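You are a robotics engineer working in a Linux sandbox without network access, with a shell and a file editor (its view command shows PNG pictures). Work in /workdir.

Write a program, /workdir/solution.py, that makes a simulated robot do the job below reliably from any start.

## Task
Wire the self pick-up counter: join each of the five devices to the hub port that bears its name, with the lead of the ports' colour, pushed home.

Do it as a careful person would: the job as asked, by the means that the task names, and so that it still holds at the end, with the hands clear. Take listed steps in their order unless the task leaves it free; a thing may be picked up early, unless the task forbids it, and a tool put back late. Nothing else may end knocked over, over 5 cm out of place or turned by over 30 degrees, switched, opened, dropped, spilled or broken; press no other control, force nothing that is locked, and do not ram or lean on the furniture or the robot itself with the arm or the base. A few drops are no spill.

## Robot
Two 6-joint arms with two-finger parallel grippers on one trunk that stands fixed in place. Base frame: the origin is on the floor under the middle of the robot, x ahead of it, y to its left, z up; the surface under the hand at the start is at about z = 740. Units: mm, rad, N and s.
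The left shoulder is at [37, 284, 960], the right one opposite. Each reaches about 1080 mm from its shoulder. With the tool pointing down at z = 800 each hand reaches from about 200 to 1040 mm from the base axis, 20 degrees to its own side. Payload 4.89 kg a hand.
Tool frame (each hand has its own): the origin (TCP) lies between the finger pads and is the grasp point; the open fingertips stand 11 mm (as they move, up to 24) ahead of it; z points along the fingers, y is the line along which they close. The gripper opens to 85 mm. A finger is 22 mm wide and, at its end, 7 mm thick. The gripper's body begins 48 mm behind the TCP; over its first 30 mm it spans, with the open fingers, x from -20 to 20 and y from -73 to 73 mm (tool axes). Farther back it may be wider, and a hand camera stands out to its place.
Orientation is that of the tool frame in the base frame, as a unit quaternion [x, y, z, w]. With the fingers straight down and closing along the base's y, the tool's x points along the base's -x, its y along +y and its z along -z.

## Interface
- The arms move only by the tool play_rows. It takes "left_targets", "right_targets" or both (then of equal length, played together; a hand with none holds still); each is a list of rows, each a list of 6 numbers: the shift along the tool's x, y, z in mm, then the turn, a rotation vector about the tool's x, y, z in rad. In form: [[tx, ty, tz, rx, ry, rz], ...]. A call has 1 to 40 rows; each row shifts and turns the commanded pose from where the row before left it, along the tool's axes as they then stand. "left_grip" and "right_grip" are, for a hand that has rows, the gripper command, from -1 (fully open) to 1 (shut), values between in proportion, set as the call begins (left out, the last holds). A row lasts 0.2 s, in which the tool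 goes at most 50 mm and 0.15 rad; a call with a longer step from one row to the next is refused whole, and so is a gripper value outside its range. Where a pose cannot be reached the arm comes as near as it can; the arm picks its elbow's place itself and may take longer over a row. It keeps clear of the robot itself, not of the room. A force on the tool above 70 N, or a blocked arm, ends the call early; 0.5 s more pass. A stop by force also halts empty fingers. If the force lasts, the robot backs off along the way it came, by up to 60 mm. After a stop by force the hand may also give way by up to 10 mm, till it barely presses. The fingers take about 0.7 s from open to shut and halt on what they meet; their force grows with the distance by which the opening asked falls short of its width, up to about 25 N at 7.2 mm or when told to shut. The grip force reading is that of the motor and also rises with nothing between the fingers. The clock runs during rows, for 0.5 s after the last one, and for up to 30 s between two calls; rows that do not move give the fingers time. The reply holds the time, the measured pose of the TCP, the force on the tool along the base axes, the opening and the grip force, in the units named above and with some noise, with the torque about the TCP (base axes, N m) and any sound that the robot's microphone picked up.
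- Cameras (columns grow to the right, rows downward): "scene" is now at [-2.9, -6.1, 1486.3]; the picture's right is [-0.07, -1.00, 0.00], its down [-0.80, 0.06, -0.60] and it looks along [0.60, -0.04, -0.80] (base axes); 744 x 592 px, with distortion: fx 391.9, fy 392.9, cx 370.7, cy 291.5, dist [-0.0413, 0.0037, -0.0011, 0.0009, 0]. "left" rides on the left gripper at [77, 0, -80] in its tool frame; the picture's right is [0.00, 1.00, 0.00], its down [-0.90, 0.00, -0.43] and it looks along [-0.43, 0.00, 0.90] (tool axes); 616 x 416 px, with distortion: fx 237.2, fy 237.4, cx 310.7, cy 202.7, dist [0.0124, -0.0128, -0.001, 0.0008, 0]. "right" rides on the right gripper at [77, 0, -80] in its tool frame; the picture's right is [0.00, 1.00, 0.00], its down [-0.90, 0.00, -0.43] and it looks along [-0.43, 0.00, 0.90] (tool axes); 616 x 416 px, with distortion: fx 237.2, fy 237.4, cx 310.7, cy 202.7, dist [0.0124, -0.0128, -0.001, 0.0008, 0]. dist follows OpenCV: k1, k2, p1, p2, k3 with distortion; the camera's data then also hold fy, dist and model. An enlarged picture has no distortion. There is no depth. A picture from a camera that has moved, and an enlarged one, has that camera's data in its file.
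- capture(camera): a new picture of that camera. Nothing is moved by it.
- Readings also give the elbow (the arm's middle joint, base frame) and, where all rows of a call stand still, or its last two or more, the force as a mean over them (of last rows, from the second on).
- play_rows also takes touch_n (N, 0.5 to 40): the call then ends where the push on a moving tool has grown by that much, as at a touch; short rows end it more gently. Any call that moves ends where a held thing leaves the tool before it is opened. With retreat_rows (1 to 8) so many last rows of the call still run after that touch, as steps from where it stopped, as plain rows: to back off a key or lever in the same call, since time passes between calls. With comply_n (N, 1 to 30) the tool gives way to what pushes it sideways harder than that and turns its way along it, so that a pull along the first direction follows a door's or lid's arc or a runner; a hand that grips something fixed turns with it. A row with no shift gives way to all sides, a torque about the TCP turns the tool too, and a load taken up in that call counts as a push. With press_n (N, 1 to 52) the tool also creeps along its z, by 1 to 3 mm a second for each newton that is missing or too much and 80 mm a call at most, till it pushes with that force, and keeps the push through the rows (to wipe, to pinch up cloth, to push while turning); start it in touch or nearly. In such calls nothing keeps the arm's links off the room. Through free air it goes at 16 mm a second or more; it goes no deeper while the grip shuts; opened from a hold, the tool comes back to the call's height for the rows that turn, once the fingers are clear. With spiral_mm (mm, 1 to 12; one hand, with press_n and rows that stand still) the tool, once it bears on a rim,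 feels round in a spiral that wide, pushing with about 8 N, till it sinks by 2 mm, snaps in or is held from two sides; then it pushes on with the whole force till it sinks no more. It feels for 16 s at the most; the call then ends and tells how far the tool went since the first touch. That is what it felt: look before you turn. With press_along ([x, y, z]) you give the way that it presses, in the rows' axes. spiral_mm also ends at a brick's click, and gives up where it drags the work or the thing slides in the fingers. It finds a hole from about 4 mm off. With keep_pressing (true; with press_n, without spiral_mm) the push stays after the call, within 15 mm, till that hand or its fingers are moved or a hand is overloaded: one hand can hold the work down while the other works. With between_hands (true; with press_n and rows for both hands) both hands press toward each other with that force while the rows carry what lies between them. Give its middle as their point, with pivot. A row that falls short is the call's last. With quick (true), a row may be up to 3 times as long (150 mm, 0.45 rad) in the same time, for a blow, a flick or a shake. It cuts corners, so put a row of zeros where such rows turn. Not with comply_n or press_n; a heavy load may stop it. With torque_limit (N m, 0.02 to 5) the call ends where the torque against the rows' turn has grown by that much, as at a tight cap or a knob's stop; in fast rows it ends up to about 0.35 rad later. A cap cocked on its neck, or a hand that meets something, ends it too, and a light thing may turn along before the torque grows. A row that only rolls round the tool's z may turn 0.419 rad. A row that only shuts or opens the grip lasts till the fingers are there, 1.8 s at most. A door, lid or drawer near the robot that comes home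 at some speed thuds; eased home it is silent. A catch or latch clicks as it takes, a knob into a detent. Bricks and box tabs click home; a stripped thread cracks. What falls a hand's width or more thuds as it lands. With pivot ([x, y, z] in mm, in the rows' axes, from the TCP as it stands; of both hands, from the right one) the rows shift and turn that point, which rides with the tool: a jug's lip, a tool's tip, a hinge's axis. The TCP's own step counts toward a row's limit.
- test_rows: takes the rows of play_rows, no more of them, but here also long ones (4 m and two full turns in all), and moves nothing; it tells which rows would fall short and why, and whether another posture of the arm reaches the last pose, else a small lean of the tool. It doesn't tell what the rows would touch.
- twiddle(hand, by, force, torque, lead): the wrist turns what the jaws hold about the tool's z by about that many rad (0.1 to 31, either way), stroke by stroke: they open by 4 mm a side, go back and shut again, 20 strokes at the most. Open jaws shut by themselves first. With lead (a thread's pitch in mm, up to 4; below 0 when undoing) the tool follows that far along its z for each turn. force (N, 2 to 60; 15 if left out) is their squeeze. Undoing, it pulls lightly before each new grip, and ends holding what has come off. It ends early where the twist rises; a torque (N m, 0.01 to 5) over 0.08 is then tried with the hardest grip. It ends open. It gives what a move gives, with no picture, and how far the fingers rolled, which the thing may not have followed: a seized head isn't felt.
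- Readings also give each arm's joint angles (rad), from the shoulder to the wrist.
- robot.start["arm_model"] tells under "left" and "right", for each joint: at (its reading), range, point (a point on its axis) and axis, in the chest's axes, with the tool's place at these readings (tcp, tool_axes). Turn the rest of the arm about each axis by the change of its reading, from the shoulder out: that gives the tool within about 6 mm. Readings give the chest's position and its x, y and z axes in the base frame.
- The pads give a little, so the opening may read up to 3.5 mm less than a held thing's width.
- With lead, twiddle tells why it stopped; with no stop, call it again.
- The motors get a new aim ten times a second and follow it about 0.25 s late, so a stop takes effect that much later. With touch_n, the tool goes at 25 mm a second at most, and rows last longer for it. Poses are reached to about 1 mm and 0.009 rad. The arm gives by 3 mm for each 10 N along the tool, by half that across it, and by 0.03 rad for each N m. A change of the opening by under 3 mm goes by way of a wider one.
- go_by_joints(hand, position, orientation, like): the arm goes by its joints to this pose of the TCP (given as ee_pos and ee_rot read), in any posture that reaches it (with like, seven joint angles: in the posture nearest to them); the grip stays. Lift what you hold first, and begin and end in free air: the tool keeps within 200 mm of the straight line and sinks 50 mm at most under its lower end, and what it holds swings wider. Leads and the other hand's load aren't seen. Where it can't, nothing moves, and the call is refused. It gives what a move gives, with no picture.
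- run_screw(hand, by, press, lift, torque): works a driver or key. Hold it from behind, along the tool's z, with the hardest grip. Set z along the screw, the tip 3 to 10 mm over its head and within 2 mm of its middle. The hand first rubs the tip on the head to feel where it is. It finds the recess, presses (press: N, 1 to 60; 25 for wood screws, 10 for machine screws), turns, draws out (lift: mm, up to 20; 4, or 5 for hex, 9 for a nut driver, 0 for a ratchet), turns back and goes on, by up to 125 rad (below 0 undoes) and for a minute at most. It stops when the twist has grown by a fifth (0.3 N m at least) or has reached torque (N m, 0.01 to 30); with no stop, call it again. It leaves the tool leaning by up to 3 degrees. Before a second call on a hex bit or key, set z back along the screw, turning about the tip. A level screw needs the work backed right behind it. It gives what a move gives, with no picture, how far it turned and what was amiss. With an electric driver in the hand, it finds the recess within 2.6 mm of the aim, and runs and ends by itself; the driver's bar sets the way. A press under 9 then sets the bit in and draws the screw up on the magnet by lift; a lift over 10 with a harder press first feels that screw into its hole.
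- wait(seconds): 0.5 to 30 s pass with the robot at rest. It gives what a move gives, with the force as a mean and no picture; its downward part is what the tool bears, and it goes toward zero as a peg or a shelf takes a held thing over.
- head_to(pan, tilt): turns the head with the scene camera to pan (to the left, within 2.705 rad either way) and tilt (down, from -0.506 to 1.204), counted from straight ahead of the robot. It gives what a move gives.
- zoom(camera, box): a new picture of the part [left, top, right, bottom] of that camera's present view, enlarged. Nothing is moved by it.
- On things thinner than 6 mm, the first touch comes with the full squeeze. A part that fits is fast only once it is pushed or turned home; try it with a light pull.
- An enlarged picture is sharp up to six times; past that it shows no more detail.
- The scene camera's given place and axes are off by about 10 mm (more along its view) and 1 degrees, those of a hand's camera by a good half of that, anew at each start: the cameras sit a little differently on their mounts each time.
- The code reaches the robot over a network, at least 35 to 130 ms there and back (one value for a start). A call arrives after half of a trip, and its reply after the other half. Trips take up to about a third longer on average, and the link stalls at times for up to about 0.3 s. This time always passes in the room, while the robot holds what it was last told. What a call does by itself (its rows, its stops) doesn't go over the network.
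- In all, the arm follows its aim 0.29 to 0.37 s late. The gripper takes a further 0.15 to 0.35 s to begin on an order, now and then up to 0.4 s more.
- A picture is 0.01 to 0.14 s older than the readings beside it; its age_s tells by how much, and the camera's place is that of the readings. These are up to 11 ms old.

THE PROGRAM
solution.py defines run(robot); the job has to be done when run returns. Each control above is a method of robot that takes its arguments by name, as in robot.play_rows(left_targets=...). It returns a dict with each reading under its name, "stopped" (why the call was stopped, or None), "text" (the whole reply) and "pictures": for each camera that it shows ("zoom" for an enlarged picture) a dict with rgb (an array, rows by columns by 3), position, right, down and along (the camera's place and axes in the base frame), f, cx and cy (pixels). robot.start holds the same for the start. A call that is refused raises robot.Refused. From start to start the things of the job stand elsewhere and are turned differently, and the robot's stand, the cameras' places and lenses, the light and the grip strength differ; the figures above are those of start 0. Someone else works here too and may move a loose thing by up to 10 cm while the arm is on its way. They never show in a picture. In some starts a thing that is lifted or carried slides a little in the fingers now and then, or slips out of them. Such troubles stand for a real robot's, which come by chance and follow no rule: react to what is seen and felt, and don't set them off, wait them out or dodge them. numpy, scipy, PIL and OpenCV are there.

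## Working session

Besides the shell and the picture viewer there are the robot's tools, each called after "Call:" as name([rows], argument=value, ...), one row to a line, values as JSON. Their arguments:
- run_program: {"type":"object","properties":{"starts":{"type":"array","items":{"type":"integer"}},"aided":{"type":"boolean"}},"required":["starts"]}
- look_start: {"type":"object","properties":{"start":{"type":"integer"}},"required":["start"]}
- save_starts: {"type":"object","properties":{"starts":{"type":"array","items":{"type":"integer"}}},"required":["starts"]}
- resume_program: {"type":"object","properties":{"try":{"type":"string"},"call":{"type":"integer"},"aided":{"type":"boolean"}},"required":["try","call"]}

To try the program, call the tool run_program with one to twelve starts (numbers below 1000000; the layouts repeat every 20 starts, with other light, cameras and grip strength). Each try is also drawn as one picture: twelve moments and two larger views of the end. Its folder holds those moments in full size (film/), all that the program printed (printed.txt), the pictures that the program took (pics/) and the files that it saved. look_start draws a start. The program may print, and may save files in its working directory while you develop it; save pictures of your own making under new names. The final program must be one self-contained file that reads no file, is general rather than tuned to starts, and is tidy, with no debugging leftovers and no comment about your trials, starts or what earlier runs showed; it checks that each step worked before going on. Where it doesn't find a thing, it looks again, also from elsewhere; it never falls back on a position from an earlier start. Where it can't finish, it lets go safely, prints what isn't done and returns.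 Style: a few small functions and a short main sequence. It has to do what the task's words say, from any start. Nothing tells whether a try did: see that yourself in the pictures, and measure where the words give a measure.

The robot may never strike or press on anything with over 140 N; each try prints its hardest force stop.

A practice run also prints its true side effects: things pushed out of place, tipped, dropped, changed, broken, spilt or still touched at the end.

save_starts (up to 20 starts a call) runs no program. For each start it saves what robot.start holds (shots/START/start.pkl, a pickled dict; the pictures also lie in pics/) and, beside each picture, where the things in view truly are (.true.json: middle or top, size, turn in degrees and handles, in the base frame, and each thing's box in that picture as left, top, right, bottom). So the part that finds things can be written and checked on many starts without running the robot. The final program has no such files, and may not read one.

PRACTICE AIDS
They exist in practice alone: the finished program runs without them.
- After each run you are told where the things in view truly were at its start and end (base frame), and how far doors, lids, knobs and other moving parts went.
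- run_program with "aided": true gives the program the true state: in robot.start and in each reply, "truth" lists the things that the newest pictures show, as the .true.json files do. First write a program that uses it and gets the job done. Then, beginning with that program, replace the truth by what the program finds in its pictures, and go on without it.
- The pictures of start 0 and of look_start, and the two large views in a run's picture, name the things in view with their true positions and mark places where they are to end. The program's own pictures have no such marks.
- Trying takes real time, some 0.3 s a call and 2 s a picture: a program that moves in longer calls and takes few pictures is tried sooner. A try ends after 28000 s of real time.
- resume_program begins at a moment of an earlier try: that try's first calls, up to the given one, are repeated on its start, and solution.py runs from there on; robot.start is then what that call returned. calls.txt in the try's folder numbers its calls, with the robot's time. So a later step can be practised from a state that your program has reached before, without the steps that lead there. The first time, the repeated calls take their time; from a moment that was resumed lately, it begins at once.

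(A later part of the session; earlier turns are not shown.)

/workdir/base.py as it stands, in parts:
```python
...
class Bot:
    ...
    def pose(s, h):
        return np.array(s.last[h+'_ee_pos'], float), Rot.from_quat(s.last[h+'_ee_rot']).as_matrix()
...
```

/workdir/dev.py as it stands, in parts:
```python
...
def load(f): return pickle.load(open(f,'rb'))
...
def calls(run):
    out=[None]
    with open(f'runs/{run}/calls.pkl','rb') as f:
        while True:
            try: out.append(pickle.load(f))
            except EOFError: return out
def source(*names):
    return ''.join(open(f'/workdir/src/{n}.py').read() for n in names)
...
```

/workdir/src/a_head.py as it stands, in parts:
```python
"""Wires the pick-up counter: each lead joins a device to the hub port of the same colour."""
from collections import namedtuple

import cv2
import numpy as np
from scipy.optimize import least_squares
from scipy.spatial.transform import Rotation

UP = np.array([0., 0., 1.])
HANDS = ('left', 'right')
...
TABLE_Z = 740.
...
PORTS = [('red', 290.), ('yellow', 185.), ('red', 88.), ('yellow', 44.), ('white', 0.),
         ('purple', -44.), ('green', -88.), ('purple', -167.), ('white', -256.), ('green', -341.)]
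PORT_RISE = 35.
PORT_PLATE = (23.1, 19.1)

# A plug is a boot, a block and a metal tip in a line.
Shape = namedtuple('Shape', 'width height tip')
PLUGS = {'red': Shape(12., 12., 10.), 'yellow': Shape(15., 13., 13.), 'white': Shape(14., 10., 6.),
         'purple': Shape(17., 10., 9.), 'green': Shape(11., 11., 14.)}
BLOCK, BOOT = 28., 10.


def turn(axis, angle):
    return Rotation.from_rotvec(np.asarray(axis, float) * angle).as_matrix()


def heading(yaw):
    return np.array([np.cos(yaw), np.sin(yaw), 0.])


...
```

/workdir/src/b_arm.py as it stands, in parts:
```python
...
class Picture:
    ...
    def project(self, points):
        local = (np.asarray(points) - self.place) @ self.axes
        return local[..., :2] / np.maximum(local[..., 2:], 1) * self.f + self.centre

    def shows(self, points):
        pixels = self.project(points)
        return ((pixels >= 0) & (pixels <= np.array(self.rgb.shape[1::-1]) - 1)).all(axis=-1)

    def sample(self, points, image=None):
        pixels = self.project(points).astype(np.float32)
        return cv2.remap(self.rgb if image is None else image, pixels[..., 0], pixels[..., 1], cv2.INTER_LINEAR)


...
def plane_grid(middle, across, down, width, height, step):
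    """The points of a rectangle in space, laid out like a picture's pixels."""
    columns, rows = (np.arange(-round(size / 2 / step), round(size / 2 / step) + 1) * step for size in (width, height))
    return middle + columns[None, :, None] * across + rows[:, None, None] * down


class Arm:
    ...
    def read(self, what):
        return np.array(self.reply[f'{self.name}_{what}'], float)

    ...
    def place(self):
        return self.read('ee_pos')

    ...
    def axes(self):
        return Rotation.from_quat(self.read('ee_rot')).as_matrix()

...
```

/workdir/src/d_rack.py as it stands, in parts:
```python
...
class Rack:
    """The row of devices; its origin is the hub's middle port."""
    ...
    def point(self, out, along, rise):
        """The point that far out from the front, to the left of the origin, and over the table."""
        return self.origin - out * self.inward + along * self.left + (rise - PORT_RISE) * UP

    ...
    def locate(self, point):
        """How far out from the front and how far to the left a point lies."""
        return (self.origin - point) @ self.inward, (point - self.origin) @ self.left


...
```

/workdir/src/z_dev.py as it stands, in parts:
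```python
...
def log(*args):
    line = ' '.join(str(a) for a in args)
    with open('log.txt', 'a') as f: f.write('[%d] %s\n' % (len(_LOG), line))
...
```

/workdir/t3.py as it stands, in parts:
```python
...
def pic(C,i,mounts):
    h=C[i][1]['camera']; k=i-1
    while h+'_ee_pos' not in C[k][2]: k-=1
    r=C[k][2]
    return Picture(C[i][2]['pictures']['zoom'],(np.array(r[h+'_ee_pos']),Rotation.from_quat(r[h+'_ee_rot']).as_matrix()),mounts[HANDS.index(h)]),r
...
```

View /workdir/tmp/a.png

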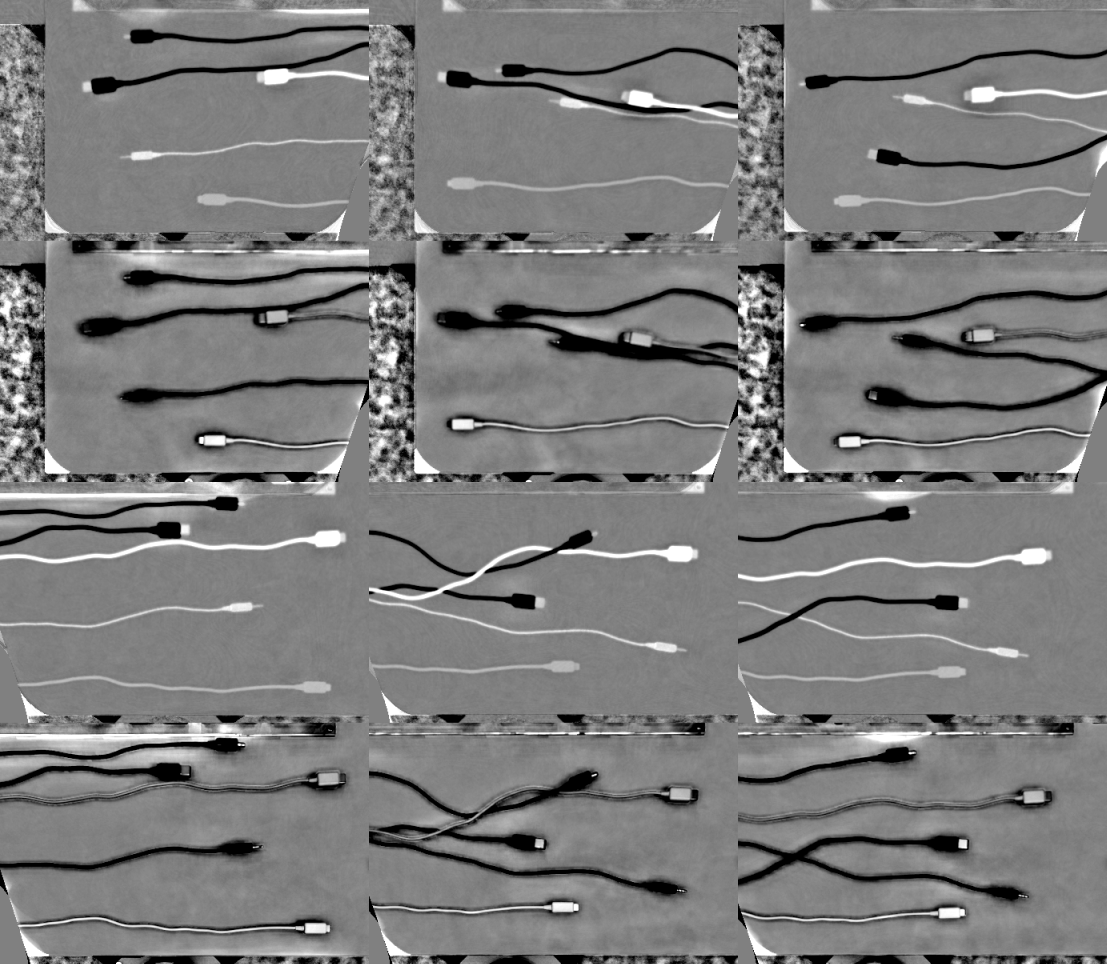

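```bash
cd /workdir && cat > src/c_colour.py <<'E'
# ---------------------------------------------------------------- colours

# Each colour against the table top, as log(red / green) and log(blue / green).
TINTS = {'red': (.89, .05), 'yellow': (.11, -.92), 'purple': (.23, .77), 'green': (-.59, -.35)}


def table_colour(picture, middle, size=300):
    points = plane_grid(np.r_[middle[:2], TABLE_Z], heading(0), heading(np.pi / 2), .6 * size, size, 4)
    shown = picture.shows(points)
    return np.median(picture.sample(points)[shown] if shown.any() else picture.rgb.reshape(-1, 3), axis=0)


def likeness(rgb, table, colour):
    """How much each pixel has of a colour: about 1 for the pure colour, 0 for any other."""
    ratio = np.log((rgb + 4) / (table + 4))
    red, blue = ratio[..., 0] - ratio[..., 1], ratio[..., 2] - ratio[..., 1]
    a, b = np.array(TINTS[colour]) / np.dot(TINTS[colour], TINTS[colour])
    return np.clip(red * a + blue * b - 1.2 * np.abs(red * b - blue * a), 0, 1).astype(np.float32)


def lead_maps(rgb, table):
    """For each lead, how far each pixel belongs to it. White is a little bluer than the table, and not dark."""
    maps = {colour: likeness(rgb, table, colour) for colour in TINTS}
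    ratio = np.log((rgb + 4) / (table + 4))
    white = np.minimum.reduce([(ratio[..., 2] - ratio[..., 0] - .02) / .1, (ratio.mean(axis=-1) + .55) / .25,
                               (.22 - np.maximum.reduce([maps[c] for c in ('red', 'yellow', 'green')])) / .1,
                               (.3 - maps['purple']) / .1])
    maps = {colour: np.clip((match - .12) / .6, 0, 1) for colour, match in maps.items()}
    return {**maps, 'white': np.clip(white, 0, 1).astype(np.float32)}


def own_and_other(maps, colour):
    return maps[colour], np.maximum.reduce([match for other, match in maps.items() if other != colour])


E
cat > src/e_plug.py <<'E'
# ---------------------------------------------------------------- loose plugs

class Plug:
    """A plug's pose: its block's middle, then yaw, pitch and roll. Its x axis points to the tip."""

    def __init__(self, colour, pose, doubt=0., cover=0.):
        self.colour, self.shape, self.pose = colour, PLUGS[colour], np.array(pose, float)
        self.place, self.yaw = self.pose[:3], self.pose[3]
        self.axes = Rotation.from_euler('ZYX', self.pose[3:]).as_matrix()
        self.doubt, self.cover = doubt, cover


@lru_cache
def plug_parts(colour):
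    """The corners of the convex parts that show a lead's colour: block, boot, cable stub, and a white one's tip."""
    width, height, tip = PLUGS[colour]
    signs = np.array(list(product((-1, 1), repeat=3)))
    ring = np.array([[0, np.cos(angle), np.sin(angle)] for angle in np.arange(8) * np.pi / 4])
    block = np.concatenate([signs * (np.array([BLOCK, width, height]) / 2 - bevel) for bevel in 1.2 * (1 - np.eye(3))])
    boot = np.r_[3.8 * ring - [BLOCK / 2 - 2, 0, 0], 2.9 * ring - [BLOCK / 2 + BOOT, 0, 0]]
    stub = np.r_[2.2 * ring - [BLOCK / 2 + BOOT - 2, 0, 0], 2.2 * ring - [BLOCK / 2 + BOOT + 5, 0, 0]]
    blade = signs * [tip / 2 + 1, 4, 1.5] + [BLOCK / 2 + tip / 2 - 1, 0, 0]
    return [block, boot, stub] + [blade] * (colour == 'white')


def outside(corners, pixels):
    """How far pixels lie outside the convex hull of corners; below zero within it."""
    hull = corners[cv2.convexHull(corners.astype(np.float32), returnPoints=False)[:, 0]]
    normals = (np.roll(hull, -1, axis=0) - hull)[:, ::-1] * [1, -1]
    normals /= np.linalg.norm(normals, axis=1, keepdims=True) + 1e-9
    return (pixels @ normals.T - (hull * normals).sum(axis=1)).max(axis=-1)


@lru_cache
def plug_templates(colour, yaw, step):
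    """Weights for the inside of a plug seen from above, for its block alone, and for the ring around it."""
    grid = plane_grid(np.zeros(3), heading(0), heading(np.pi / 2), 64, 64, step) @ turn(UP, yaw)
    distances = [outside(part[:, :2], grid[..., :2]) for part in plug_parts(colour)]
    nearest = np.min(distances, axis=0)
    masks = nearest < -.5, distances[0] < -1, (nearest > 2) & (nearest < 7) & (grid[..., 0] > -26)
    return [(mask / mask.sum()).astype(np.float32) for mask in masks]


def spot_plugs(picture, rack, middle, size, colours):
    """Roughly finds the plugs that lie on the table in a square around middle, the surest first."""
    step = 1.5
    points = plane_grid(np.r_[middle[:2], rack.table_z + 7], heading(0), heading(np.pi / 2), size, size, step)
    out, along = rack.locate(points)
    shown = picture.shows(points) & (out > 0)
    allowed = shown & (out > 14) & (out < MAT[0]) & (along > MAT[1]) & (along < MAT[2])
    maps = lead_maps(picture.sample(points), table_colour(picture, middle, .6 * size))
    yaws = np.radians(np.arange(-180, 180, 10))
    plugs = []
    for colour in colours:
        own, other = (match * shown for match in own_and_other(maps, colour))
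        evidence = 2 * own - 1 + np.minimum(other, 1 - own)
        templates = [plug_templates(colour, yaw, step) for yaw in yaws]
        scores = np.array([cv2.filter2D(evidence, -1, inner) - 1.5 * cv2.filter2D(own, -1, ring)
                           for inner, _, ring in templates])
        best = scores.max(axis=0) * allowed
        while best.max() > .3:
            cell = np.unravel_index(best.argmax(), best.shape)
            turned = scores[:, cell[0], cell[1]].argmax()
            cover = cv2.filter2D(other, -1, templates[turned][1])[cell]
            plugs.append(Plug(colour, np.r_[points[cell], yaws[turned], 0, 0], 1 - best[cell], cover))
            best[np.linalg.norm(points - points[cell], axis=-1) < 22] = 0
    return sorted(plugs, key=lambda plug: plug.doubt)


def fit_plug(pictures, rack, rough):
    """Fits a plug's outline to pictures from two places; its doubt is the share of the outline left unexplained."""
    colour, (width, height, _) = rough.colour, rough.shape

    def patches(step):
        for picture in pictures:
            points = plane_grid(rough.place, heading(rough.yaw), heading(rough.yaw + np.pi / 2), 64, 40, step)
            scale = picture.f / np.linalg.norm(rough.place - picture.place)
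            rgb = picture.sample(points, cv2.GaussianBlur(picture.rgb, (0, 0), .4 * step * scale))
            own, other = own_and_other(lead_maps(rgb, table_colour(picture, rough.place, 120)), colour)
            weight = (1 - cv2.dilate(other, np.ones((3, 3)))) * picture.shows(points)
            yield picture, picture.project(points), own, weight, scale

    def misfits(pose, views, softness):
        plug, rows = Plug(colour, pose), []
        for picture, pixels, own, weight, scale in views:
            distance = np.min([outside(picture.project(plug.place + part @ plug.axes.T), pixels)
                               for part in plug_parts(colour)], axis=0)
            rows.append(((expit(-distance / scale / softness) - own) * weight).ravel())
        return np.concatenate(rows + [[(pose[2] - rack.table_z - height / 2) / 15, 2 * pose[4], np.sin(2 * pose[5]) / 2]])

    def refine(pose, views, softness):
        return least_squares(misfits, pose, args=(views, softness), x_scale=[1, 1, 1, .05, .05, .1],
                             ftol=1e-3, max_nfev=25)

    coarse = list(patches(1.2))
    fits = [refine(rough.pose + [0, 0, 0, flip, 0, roll], coarse, .6)
            for flip in (0, np.pi) for roll in ((.1, .7, 1.5, -.7) if width > height else (.1, .7))]
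    fit = refine(min(fits, key=lambda fit: fit.cost).x, list(patches(.5)), .25)
    return Plug(colour, fit.x, 2 * fit.cost * .5 ** 2 / (len(pictures) * BLOCK * width))


E
python - <<'E'
import re
s=open('/workdir/src/a_head.py').read()
s=s.replace("from collections import namedtuple\n","from collections import namedtuple\nfrom functools import lru_cache\nfrom itertools import product\n")
s=s.replace("from scipy.spatial.transform import Rotation\n","from scipy.spatial.transform import Rotation\nfrom scipy.special import expit\n")
s=s.replace("PORT_PLATE = (23.1, 19.1)\n","PORT_PLATE = (23.1, 19.1)\n# The part of the table where leads can lie: how far out from the front, and from where to where along it.\nMAT = (310., -468., 400.)\n")
open('/workdir/src/a_head.py','w').write(s)
s=open('/workdir/src/e_plug.py').read().replace("@lru_cache\n","@lru_cache(maxsize=None)\n")
open('/workdir/src/e_plug.py','w').write(s)
E
cat > t7.py <<'E'
from t3 import *
import time
exec(source('e_plug'))
def truth(reply):
    out=[]
    for t in reply['truth']:
        if t['name'].endswith(' plug'):
            c=t['name'].split()[0]; yaw=np.radians(t['yaw']+90)
            out.append((c,np.array(t['centre'])+heading(yaw)*(10-PLUGS[c].tip)/2,yaw,t))
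    return out
if __name__=='__main__':
  good=[];bad=[];miss=[]
  for run in ('007_start1','007_start4','007_start11'):
    C=calls(run); pose,mounts=load(f'runs/{run}/calib.pkl'); rack=Rack(pose)
    Z=[i for i in range(26,len(C)) if C[i][0]=='zoom' and C[i][1]['box']==[126,10,496,260]]
    for i in Z:
        p,r=pic(C,i,mounts); s=200 if C[i][1]['camera']=='left' else -230
        t0=time.time(); P=spot_plugs(p,rack,rack.point(150,s,0),560,PLUGS); dt=time.time()-t0
        T=[t for t in truth(C[i][2]) if t[1][2]<765]
        for q in P:
            m=[t for t in T if t[0]==q.colour and np.linalg.norm(t[1][:2]-q.place[:2])<12]
            if m: 
                dy=(q.yaw-m[0][2]+np.pi)%(2*np.pi)-np.pi
                good.append((q.doubt,np.linalg.norm(m[0][1][:2]-q.place[:2]),abs(dy),q.cover))
                if abs(dy)>.3 or q.doubt>.45 or q.cover>.1: print(run,i,q.colour,np.round(rack.locate(q.place)),np.round(good[-1],2))
            else: print('FALSE',run,i,q.colour,np.round(rack.locate(q.place)),round(q.doubt,2))
        for t in T:
            if p.shows(t[1]) and not any(q.colour==t[0] and np.linalg.norm(t[1][:2]-q.place[:2])<12 for q in P): print('MISS',run,i,t[0],np.round(rack.locate(t[1])),t[1][2],p.project(t[1]).round())
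  print(dt,len(good),np.percentile(good,[50,90,100],axis=0))
E
python t7.py 2>&1 | tail -60
```

```text
007_start4 253 green [125. 177.] [0.59 1.23 0.03 0.21]
FALSE 007_start4 255 purple [ 15. -26.] 0.64
FALSE 007_start4 255 purple [  15. -161.] 0.69
007_start4 278 yellow [140.  74.] [0.06 3.76 3.02 0.  ]
FALSE 007_start4 278 red [15. 72.] 0.5
007_start4 278 green [125. 179.] [0.56 1.22 0.03 0.17]
FALSE 007_start4 280 purple [ 15. -26.] 0.69
FALSE 007_start4 280 purple [  15. -160.] 0.7
007_start4 299 yellow [140.  74.] [0.06 3.76 3.02 0.  ]
007_start4 299 green [125. 179.] [0.54 1.25 0.05 0.17]
FALSE 007_start4 299 red [15. 72.] 0.55
FALSE 007_start4 301 purple [ 15. -28.] 0.7
007_start4 320 yellow [140.  71.] [0.07 1.87 3.02 0.  ]
007_start4 320 green [123. 177.] [0.55 0.9  0.05 0.2 ]
FALSE 007_start4 320 red [15. 71.] 0.6
FALSE 007_start4 320 white [ 15. -24.] 0.68
FALSE 007_start4 322 purple [ 15. -28.] 0.66
FALSE 007_start4 322 white [15. 19.] 0.66
FALSE 007_start4 322 purple [  15. -161.] 0.67
007_start11 50 red [  39. -169.] [0.31 1.26 0.05 0.19]
FALSE 007_start11 50 purple [  15. -161.] 0.62
007_start11 71 red [  40. -170.] [0.3  1.23 0.05 0.19]
FALSE 007_start11 71 purple [ 15. -29.] 0.56
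FALSE 007_start11 71 purple [  15. -161.] 0.58
007_start11 92 red [  40. -169.] [0.29 0.41 0.05 0.17]
FALSE 007_start11 92 green [ 15. -74.] 0.55
FALSE 007_start11 92 purple [ 15. -29.] 0.6
FALSE 007_start11 92 purple [  15. -161.] 0.63
007_start11 117 red [  40. -169.] [0.29 0.41 0.05 0.18]
FALSE 007_start11 117 green [ 15. -76.] 0.49
FALSE 007_start11 117 purple [ 15. -29.] 0.57
FALSE 007_start11 117 purple [  15. -161.] 0.6
FALSE 007_start11 138 green [ 15. -76.] 0.55
FALSE 007_start11 138 purple [ 15. -29.] 0.57
FALSE 007_start11 138 purple [  15. -163.] 0.61
FALSE 007_start11 138 green [ 219. -309.] 0.69
FALSE 007_start11 157 red [ 15. 293.] 0.69
FALSE 007_start11 159 green [ 15. -76.] 0.55
FALSE 007_start11 159 purple [ 15. -28.] 0.6
FALSE 007_start11 159 purple [  15. -161.] 0.63
FALSE 007_start11 180 green [ 15. -76.] 0.52
FALSE 007_start11 180 purple [ 15. -28.] 0.6
FALSE 007_start11 180 purple [  15. -161.] 0.61
FALSE 007_start11 205 green [ 15. -76.] 0.54
FALSE 007_start11 205 purple [ 15. -29.] 0.59
FALSE 007_start11 205 purple [  15. -161.] 0.59
FALSE 007_start11 205 green [ 219. -309.] 0.69
FALSE 007_start11 226 green [ 15. -76.] 0.56
FALSE 007_start11 226 purple [ 15. -28.] 0.6
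FALSE 007_start11 226 purple [  15. -161.] 0.66
FALSE 007_start11 226 white [  15. -257.] 0.67
FALSE 007_start11 247 green [ 15. -76.] 0.56
FALSE 007_start11 247 purple [ 15. -29.] 0.61
FALSE 007_start11 247 purple [  15. -161.] 0.62
FALSE 007_start11 247 white [15. 17.] 0.67
FALSE 007_start11 247 white [  15. -257.] 0.67
FALSE 007_start11 247 green [ 224. -311.] 0.68
3.0116453170776367 222 [[0.055 1.23  0.035 0.   ]
 [0.119 3.197 0.07  0.   ]
 [0.585 8.836 3.072 0.206]]
```

```bash
cd /workdir && python - <<'E'
s=open('src/e_plug.py').read()
a=s.index("@lru_cache(maxsize=None)\ndef plug_templates"); b=s.index("def fit_plug")
s=s[:a]+'''@lru_cache(maxsize=None)
def plug_templates(colour, step):
    """For each of YAWS, weights for the inside of a plug seen from above, its block alone, and the ring around it."""
    masks = []
    for yaw in YAWS:
        grid = plane_grid(np.zeros(3), heading(0), heading(np.pi / 2), 63, 63, step).reshape(-1, 3) @ turn(UP, yaw)
        distances = [outside(part[:, :2], grid[:, :2]) for part in plug_parts(colour)]
        nearest = np.min(distances, axis=0)
        masks.append([nearest < -.5, distances[0] < -1, (nearest > 2) & (nearest < 7) & (grid[:, 0] > -26)])
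    return (masks / np.sum(masks, axis=2, keepdims=True)).astype(np.float32).transpose(1, 2, 0)


def seated_plug(rack, index):
    return Plug(PORTS[index][0], np.r_[rack.point(BLOCK / 2, PORTS[index][1], PORT_RISE), rack.yaw, 0, 0])


def spot_plugs(picture, rack, middle, size, colours, seated):
    """Roughly finds the loose plugs in a square around middle, the surest first."""
    step, reach = 1.5, 21
    points = plane_grid(np.r_[middle[:2], rack.table_z + 7], heading(0), heading(np.pi / 2), size, size, step)
    out, along = rack.locate(points)
    shown = picture.shows(points) & (out > 0)
    near = shown & (out < 70)
    for plug in (seated_plug(rack, index) for index in seated):
        corners = picture.project(plug.place + np.concatenate(plug_parts(plug.colour)) @ plug.axes.T)
        shown[near] &= outside(corners, picture.project(points[near])) > 2
    allowed = shown & (out > 14) & (out < MAT[0]) & (along > MAT[1]) & (along < MAT[2])
    maps = lead_maps(picture.sample(points), table_colour(picture, middle, .6 * size))
    plugs = []
    for colour in colours:
        own, other = (match * shown for match in own_and_other(maps, colour))
        cells = allowed & (cv2.blur(own, (9, 9)) > .25) & (cv2.blur(np.maximum(own, other), (7, 7)) > .6)
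        own, other = (sliding_window_view(np.pad(match, reach), (2 * reach + 1,) * 2)[cells]
                      .reshape(-1, (2 * reach + 1) ** 2) for match in (own, np.minimum(other, 1 - own)))
        inner, block, ring = plug_templates(colour, step)
        scores, covers, places = (2 * own + other) @ inner - 1.5 * own @ ring - 1, other @ block, points[cells]
        while scores.size and scores.max() > .3:
            cell, yaw = np.unravel_index(scores.argmax(), scores.shape)
            plugs.append(Plug(colour, np.r_[places[cell], YAWS[yaw], 0, 0], 1 - scores.max(), covers[cell, yaw]))
            scores[np.linalg.norm(places - places[cell], axis=1) < 22] = 0
    return sorted(plugs, key=lambda plug: plug.doubt)


'''+s[b:]
open('src/e_plug.py','w').write(s)
s=open('src/a_head.py').read()
s=s.replace("from scipy.optimize","from numpy.lib.stride_tricks import sliding_window_view\nfrom scipy.optimize")
s=s.replace("BLOCK, BOOT = 28., 10.\n","BLOCK, BOOT = 28., 10.\nYAWS = np.radians(np.arange(-180, 180, 10))\n")
open('src/a_head.py','w').write(s)
s=open('t7.py').read()
s=s.replace("560,PLUGS)","560,PLUGS,range(10))")
open('t7.py','w').write(s)
E
python t7.py 2>&1 | tail -40
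cat > t8.py <<'E'
from t7 import *
for run in ('007_start1','007_start4','007_start11'):
    C=calls(run); pose,mounts=load(f'runs/{run}/calib.pkl'); rack=Rack(pose)
    Z=[i for i in range(26,len(C)) if C[i][0]=='zoom' and C[i][1]['box']==[208,110,413,248]]
    for i in Z:
        p,r=pic(C,i,mounts); tcp=np.array(r[C[i][1]['camera']+'_ee_pos'])
        T=sorted(truth(C[i][2]),key=lambda t:np.linalg.norm(t[1]-tcp+70*UP))
        if not T: continue
        c,x,yaw,t=T[0]
        t0=time.time(); P=spot_plugs(p,rack,x,150,[c],[])
        if not P: print(run,i,c,'none',x); continue
        q=fit_plug([p],rack,P[0]); d=(q.place-x)@turn(UP,yaw)
        print(run,i,c,'rough %.2f cover %.2f'%(P[0].doubt,P[0].cover),d.round(1),'yaw %.0f'%np.degrees((q.yaw-yaw+np.pi)%(2*np.pi)-np.pi),np.degrees(q.pose[4:]).round(),'doubt %.3f  %.1fs'%(q.doubt,time.time()-t0),t['tilt'],t['foot_top_z'])
E
python t8.py
```

```text
FALSE 007_start1 48 yellow [124. 377.] 0.64
MISS 007_start1 48 yellow [117. 409.] 652.0 [454. 255.]
FALSE 007_start1 73 yellow [124. 377.] 0.61
MISS 007_start1 73 yellow [117. 409.] 652.0 [454. 252.]
FALSE 007_start1 94 yellow [141. 378.] 0.63
MISS 007_start1 94 yellow [117. 409.] 652.0 [452. 255.]
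FALSE 007_start1 119 yellow [135. 378.] 0.36
MISS 007_start1 119 yellow [115. 408.] 663.0 [457. 256.]
FALSE 007_start4 27 green [131. 156.] 0.67
007_start4 48 red [102. 248.] [0.1  0.93 3.   0.  ]
FALSE 007_start4 48 green [131. 156.] 0.68
FALSE 007_start4 48 red [122.  -9.] 0.7
FALSE 007_start4 73 red [81. 57.] 0.63
FALSE 007_start4 94 red [111.  42.] 0.41
FALSE 007_start4 94 red [80. 56.] 0.51
FALSE 007_start4 115 green [131. 158.] 0.63
FALSE 007_start4 136 green [134. 155.] 0.63
007_start4 178 green [131. 177.] [0.37 0.74 0.09 0.2 ]
007_start4 203 yellow [143.  78.] [0.03 1.95 3.07 0.  ]
FALSE 007_start4 203 yellow [126. 170.] 0.65
MISS 007_start4 203 green [123. 175.] 745.0 [242. 279.]
007_start4 228 yellow [140.  72.] [0.05 2.56 3.02 0.  ]
007_start4 228 green [123. 179.] [0.57 0.91 0.03 0.2 ]
007_start4 253 yellow [140.  74.] [0.06 3.76 3.02 0.  ]
007_start4 253 green [125. 177.] [0.59 1.23 0.03 0.21]
007_start4 278 yellow [140.  74.] [0.06 3.76 3.02 0.  ]
007_start4 278 green [125. 179.] [0.56 1.22 0.03 0.17]
007_start4 299 yellow [140.  74.] [0.06 3.76 3.02 0.  ]
007_start4 299 green [125. 179.] [0.54 1.25 0.05 0.17]
007_start4 320 yellow [140.  71.] [0.07 1.87 3.02 0.  ]
007_start4 320 green [123. 177.] [0.55 0.9  0.05 0.2 ]
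007_start11 50 red [  39. -169.] [0.31 1.26 0.05 0.19]
007_start11 71 red [  40. -170.] [0.3  1.23 0.05 0.19]
007_start11 92 red [  40. -169.] [0.29 0.41 0.05 0.17]
007_start11 117 red [  40. -169.] [0.29 0.41 0.05 0.18]
0.12008976936340332 222 [[ 0.061  1.227  0.035  0.   ]
 [ 0.283  3.371  0.087  0.   ]
 [ 0.585 11.226  3.072  0.206]]
007_start1 32 yellow rough 0.02 cover 0.00 [-2.   0.6  7.2] yaw -1 [ -6. -85.] doubt 0.027  1.2s 90 [740.0, 753.0]
007_start1 53 yellow rough 0.69 cover 0.67 [-34.5  47.2  80.9] yaw 125 [-4. 73.] doubt 0.021  2.6s 14 [625.0, 679.0]
007_start1 78 purple rough 0.02 cover 0.00 [-1.2 -0.2  4.9] yaw -1 [-8. 54.] doubt 0.027  1.5s 90 [740.0, 750.0]
007_start1 99 purple rough 0.22 cover 0.10 [-2.1 -0.2  3.9] yaw -1 [-22.  56.] doubt 0.021  1.7s 90 [740.0, 750.0]
007_start1 124 purple rough 0.03 cover 0.00 [-0.4  0.1 -0.2] yaw -2 [-16.  -2.] doubt 0.021  2.1s 85 [739.0, 753.0]
007_start1 145 yellow rough 0.15 cover 0.00 [-7.  -0.  22.8] yaw -4 [-14.  90.] doubt 0.070  1.4s 68 [715.0, 748.0]
007_start1 170 green rough 0.03 cover 0.00 [-0.  -0.2 -2.3] yaw 1 [-13.  -1.] doubt 0.029  1.0s 90 [740.0, 751.0]
007_start1 191 green rough 0.07 cover 0.00 [-0.3 -0.4 -1.9] yaw 2 [-13.  -2.] doubt 0.043  0.9s 90 [740.0, 751.0]
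007_start1 212 white rough 0.04 cover 0.00 [ 1.3  0.1 -5.6] yaw 1 [-7.  5.] doubt 0.067  1.9s 90 [740.0, 750.0]
007_start1 233 white rough 0.14 cover 0.00 [ 0.7  0.1 -4.6] yaw 0 [-13.  -3.] doubt 0.049  1.5s 90 [740.0, 750.0]
007_start4 32 red rough 0.03 cover 0.00 [-0.3 -0.5 -0.2] yaw 1 [-11.  90.] doubt 0.035  1.1s 90 [740.0, 752.0]
007_start4 53 red rough 0.11 cover 0.00 [  4.7   0.1 -12.7] yaw 177 [20. 77.] doubt 0.040  0.7s 99 [740.0, 761.0]
007_start4 78 red rough 0.03 cover 0.00 [ 2.5  0.1 -4.9] yaw 1 [ 4. 18.] doubt 0.238  0.6s 90 [740.0, 757.0]
007_start4 99 purple rough 0.02 cover 0.00 [-1.5 -0.3  5.4] yaw -1 [-10.  56.] doubt 0.037  1.5s 90 [740.0, 750.0]
007_start4 120 purple rough 0.02 cover 0.00 [-0.5  0.2 -0.4] yaw -1 [-15.  -2.] doubt 0.022  1.2s 90 [740.0, 750.0]
007_start4 141 yellow rough 0.06 cover 0.00 [-3.1  0.1  6.4] yaw -0 [-16. -84.] doubt 0.040  1.3s 90 [740.0, 753.0]
007_start4 162 yellow rough 0.08 cover 0.00 [-1.4 -0.4  5.5] yaw 1 [-8. 96.] doubt 0.018  1.4s 90 [740.0, 753.0]
007_start4 183 green rough 0.21 cover 0.12 [-2.3 -0.1 -4.1] yaw 1 [-14.  -1.] doubt 0.065  0.9s 90 [740.0, 751.0]
007_start4 208 green rough 0.53 cover 0.39 [ 1.1 -0.2 -3.2] yaw 1 [-14.  87.] doubt 0.023  1.2s 90 [740.0, 751.0]
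007_start4 233 white rough 0.08 cover 0.00 [-1.3  0.5 -1.8] yaw 1 [13.  1.] doubt 0.129  2.3s 90 [740.0, 750.0]
007_start4 258 green rough 0.08 cover 0.00 [ 0.6 -0.4 -2.1] yaw 1 [-12.  -1.] doubt 0.044  1.0s 90 [740.0, 751.0]
007_start4 283 white rough 0.02 cover 0.00 [ 1.3 -0.4 -5.8] yaw -0 [-15.  -2.] doubt 0.051  1.5s 90 [740.0, 750.0]
007_start4 304 white rough 0.13 cover 0.00 [ 1.6  0.7 -6.9] yaw 1 [-5.  4.] doubt 0.066  1.6s 90 [740.0, 750.0]
007_start11 32 purple rough 0.02 cover 0.00 [-3.2  0.9  8.9] yaw -0 [-15. -61.] doubt 0.025  1.7s 90 [740.0, 750.0]
007_start11 53 purple rough 0.08 cover 0.00 [-0.7  0.6  0.6] yaw -0 [-21.  52.] doubt 0.026  1.2s 90 [740.0, 750.0]
007_start11 74 green rough 0.03 cover 0.00 [-0.1  0.3 -0.9] yaw 1 [-16.  -1.] doubt 0.052  1.2s 90 [740.0, 751.0]
007_start11 95 green rough 0.01 cover 0.00 [-0.  -0.3 -0.7] yaw 1 [-13.  88.] doubt 0.041  1.0s 90 [740.0, 751.0]
007_start11 120 red rough 0.07 cover 0.00 [ 1.4  0.1 -3.1] yaw 1 [-16.  89.] doubt 0.058  1.3s 90 [740.0, 752.0]
007_start11 141 yellow rough 0.07 cover 0.00 [-1.8  0.6  6.6] yaw 0 [-14. -84.] doubt 0.022  1.4s 90 [740.0, 753.0]
007_start11 162 yellow rough 0.02 cover 0.00 [-0.7  0.2  1.3] yaw -1 [-18.  81.] doubt 0.030  1.5s 90 [740.0, 753.0]
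007_start11 183 white rough 0.05 cover 0.00 [ 1.8  0.1 -6.1] yaw 0 [-7.  4.] doubt 0.054  1.4s 90 [740.0, 750.0]
007_start11 208 white rough 0.12 cover 0.00 [ 0.2  0.2 -3.7] yaw 1 [-14.  -2.] doubt 0.046  1.9s 90 [740.0, 750.0]
007_start11 229 white rough 0.03 cover 0.00 [ 1.  -0.2 -4.3] yaw 1 [-11.   3.] doubt 0.050  1.6s 90 [740.0, 750.0]
```

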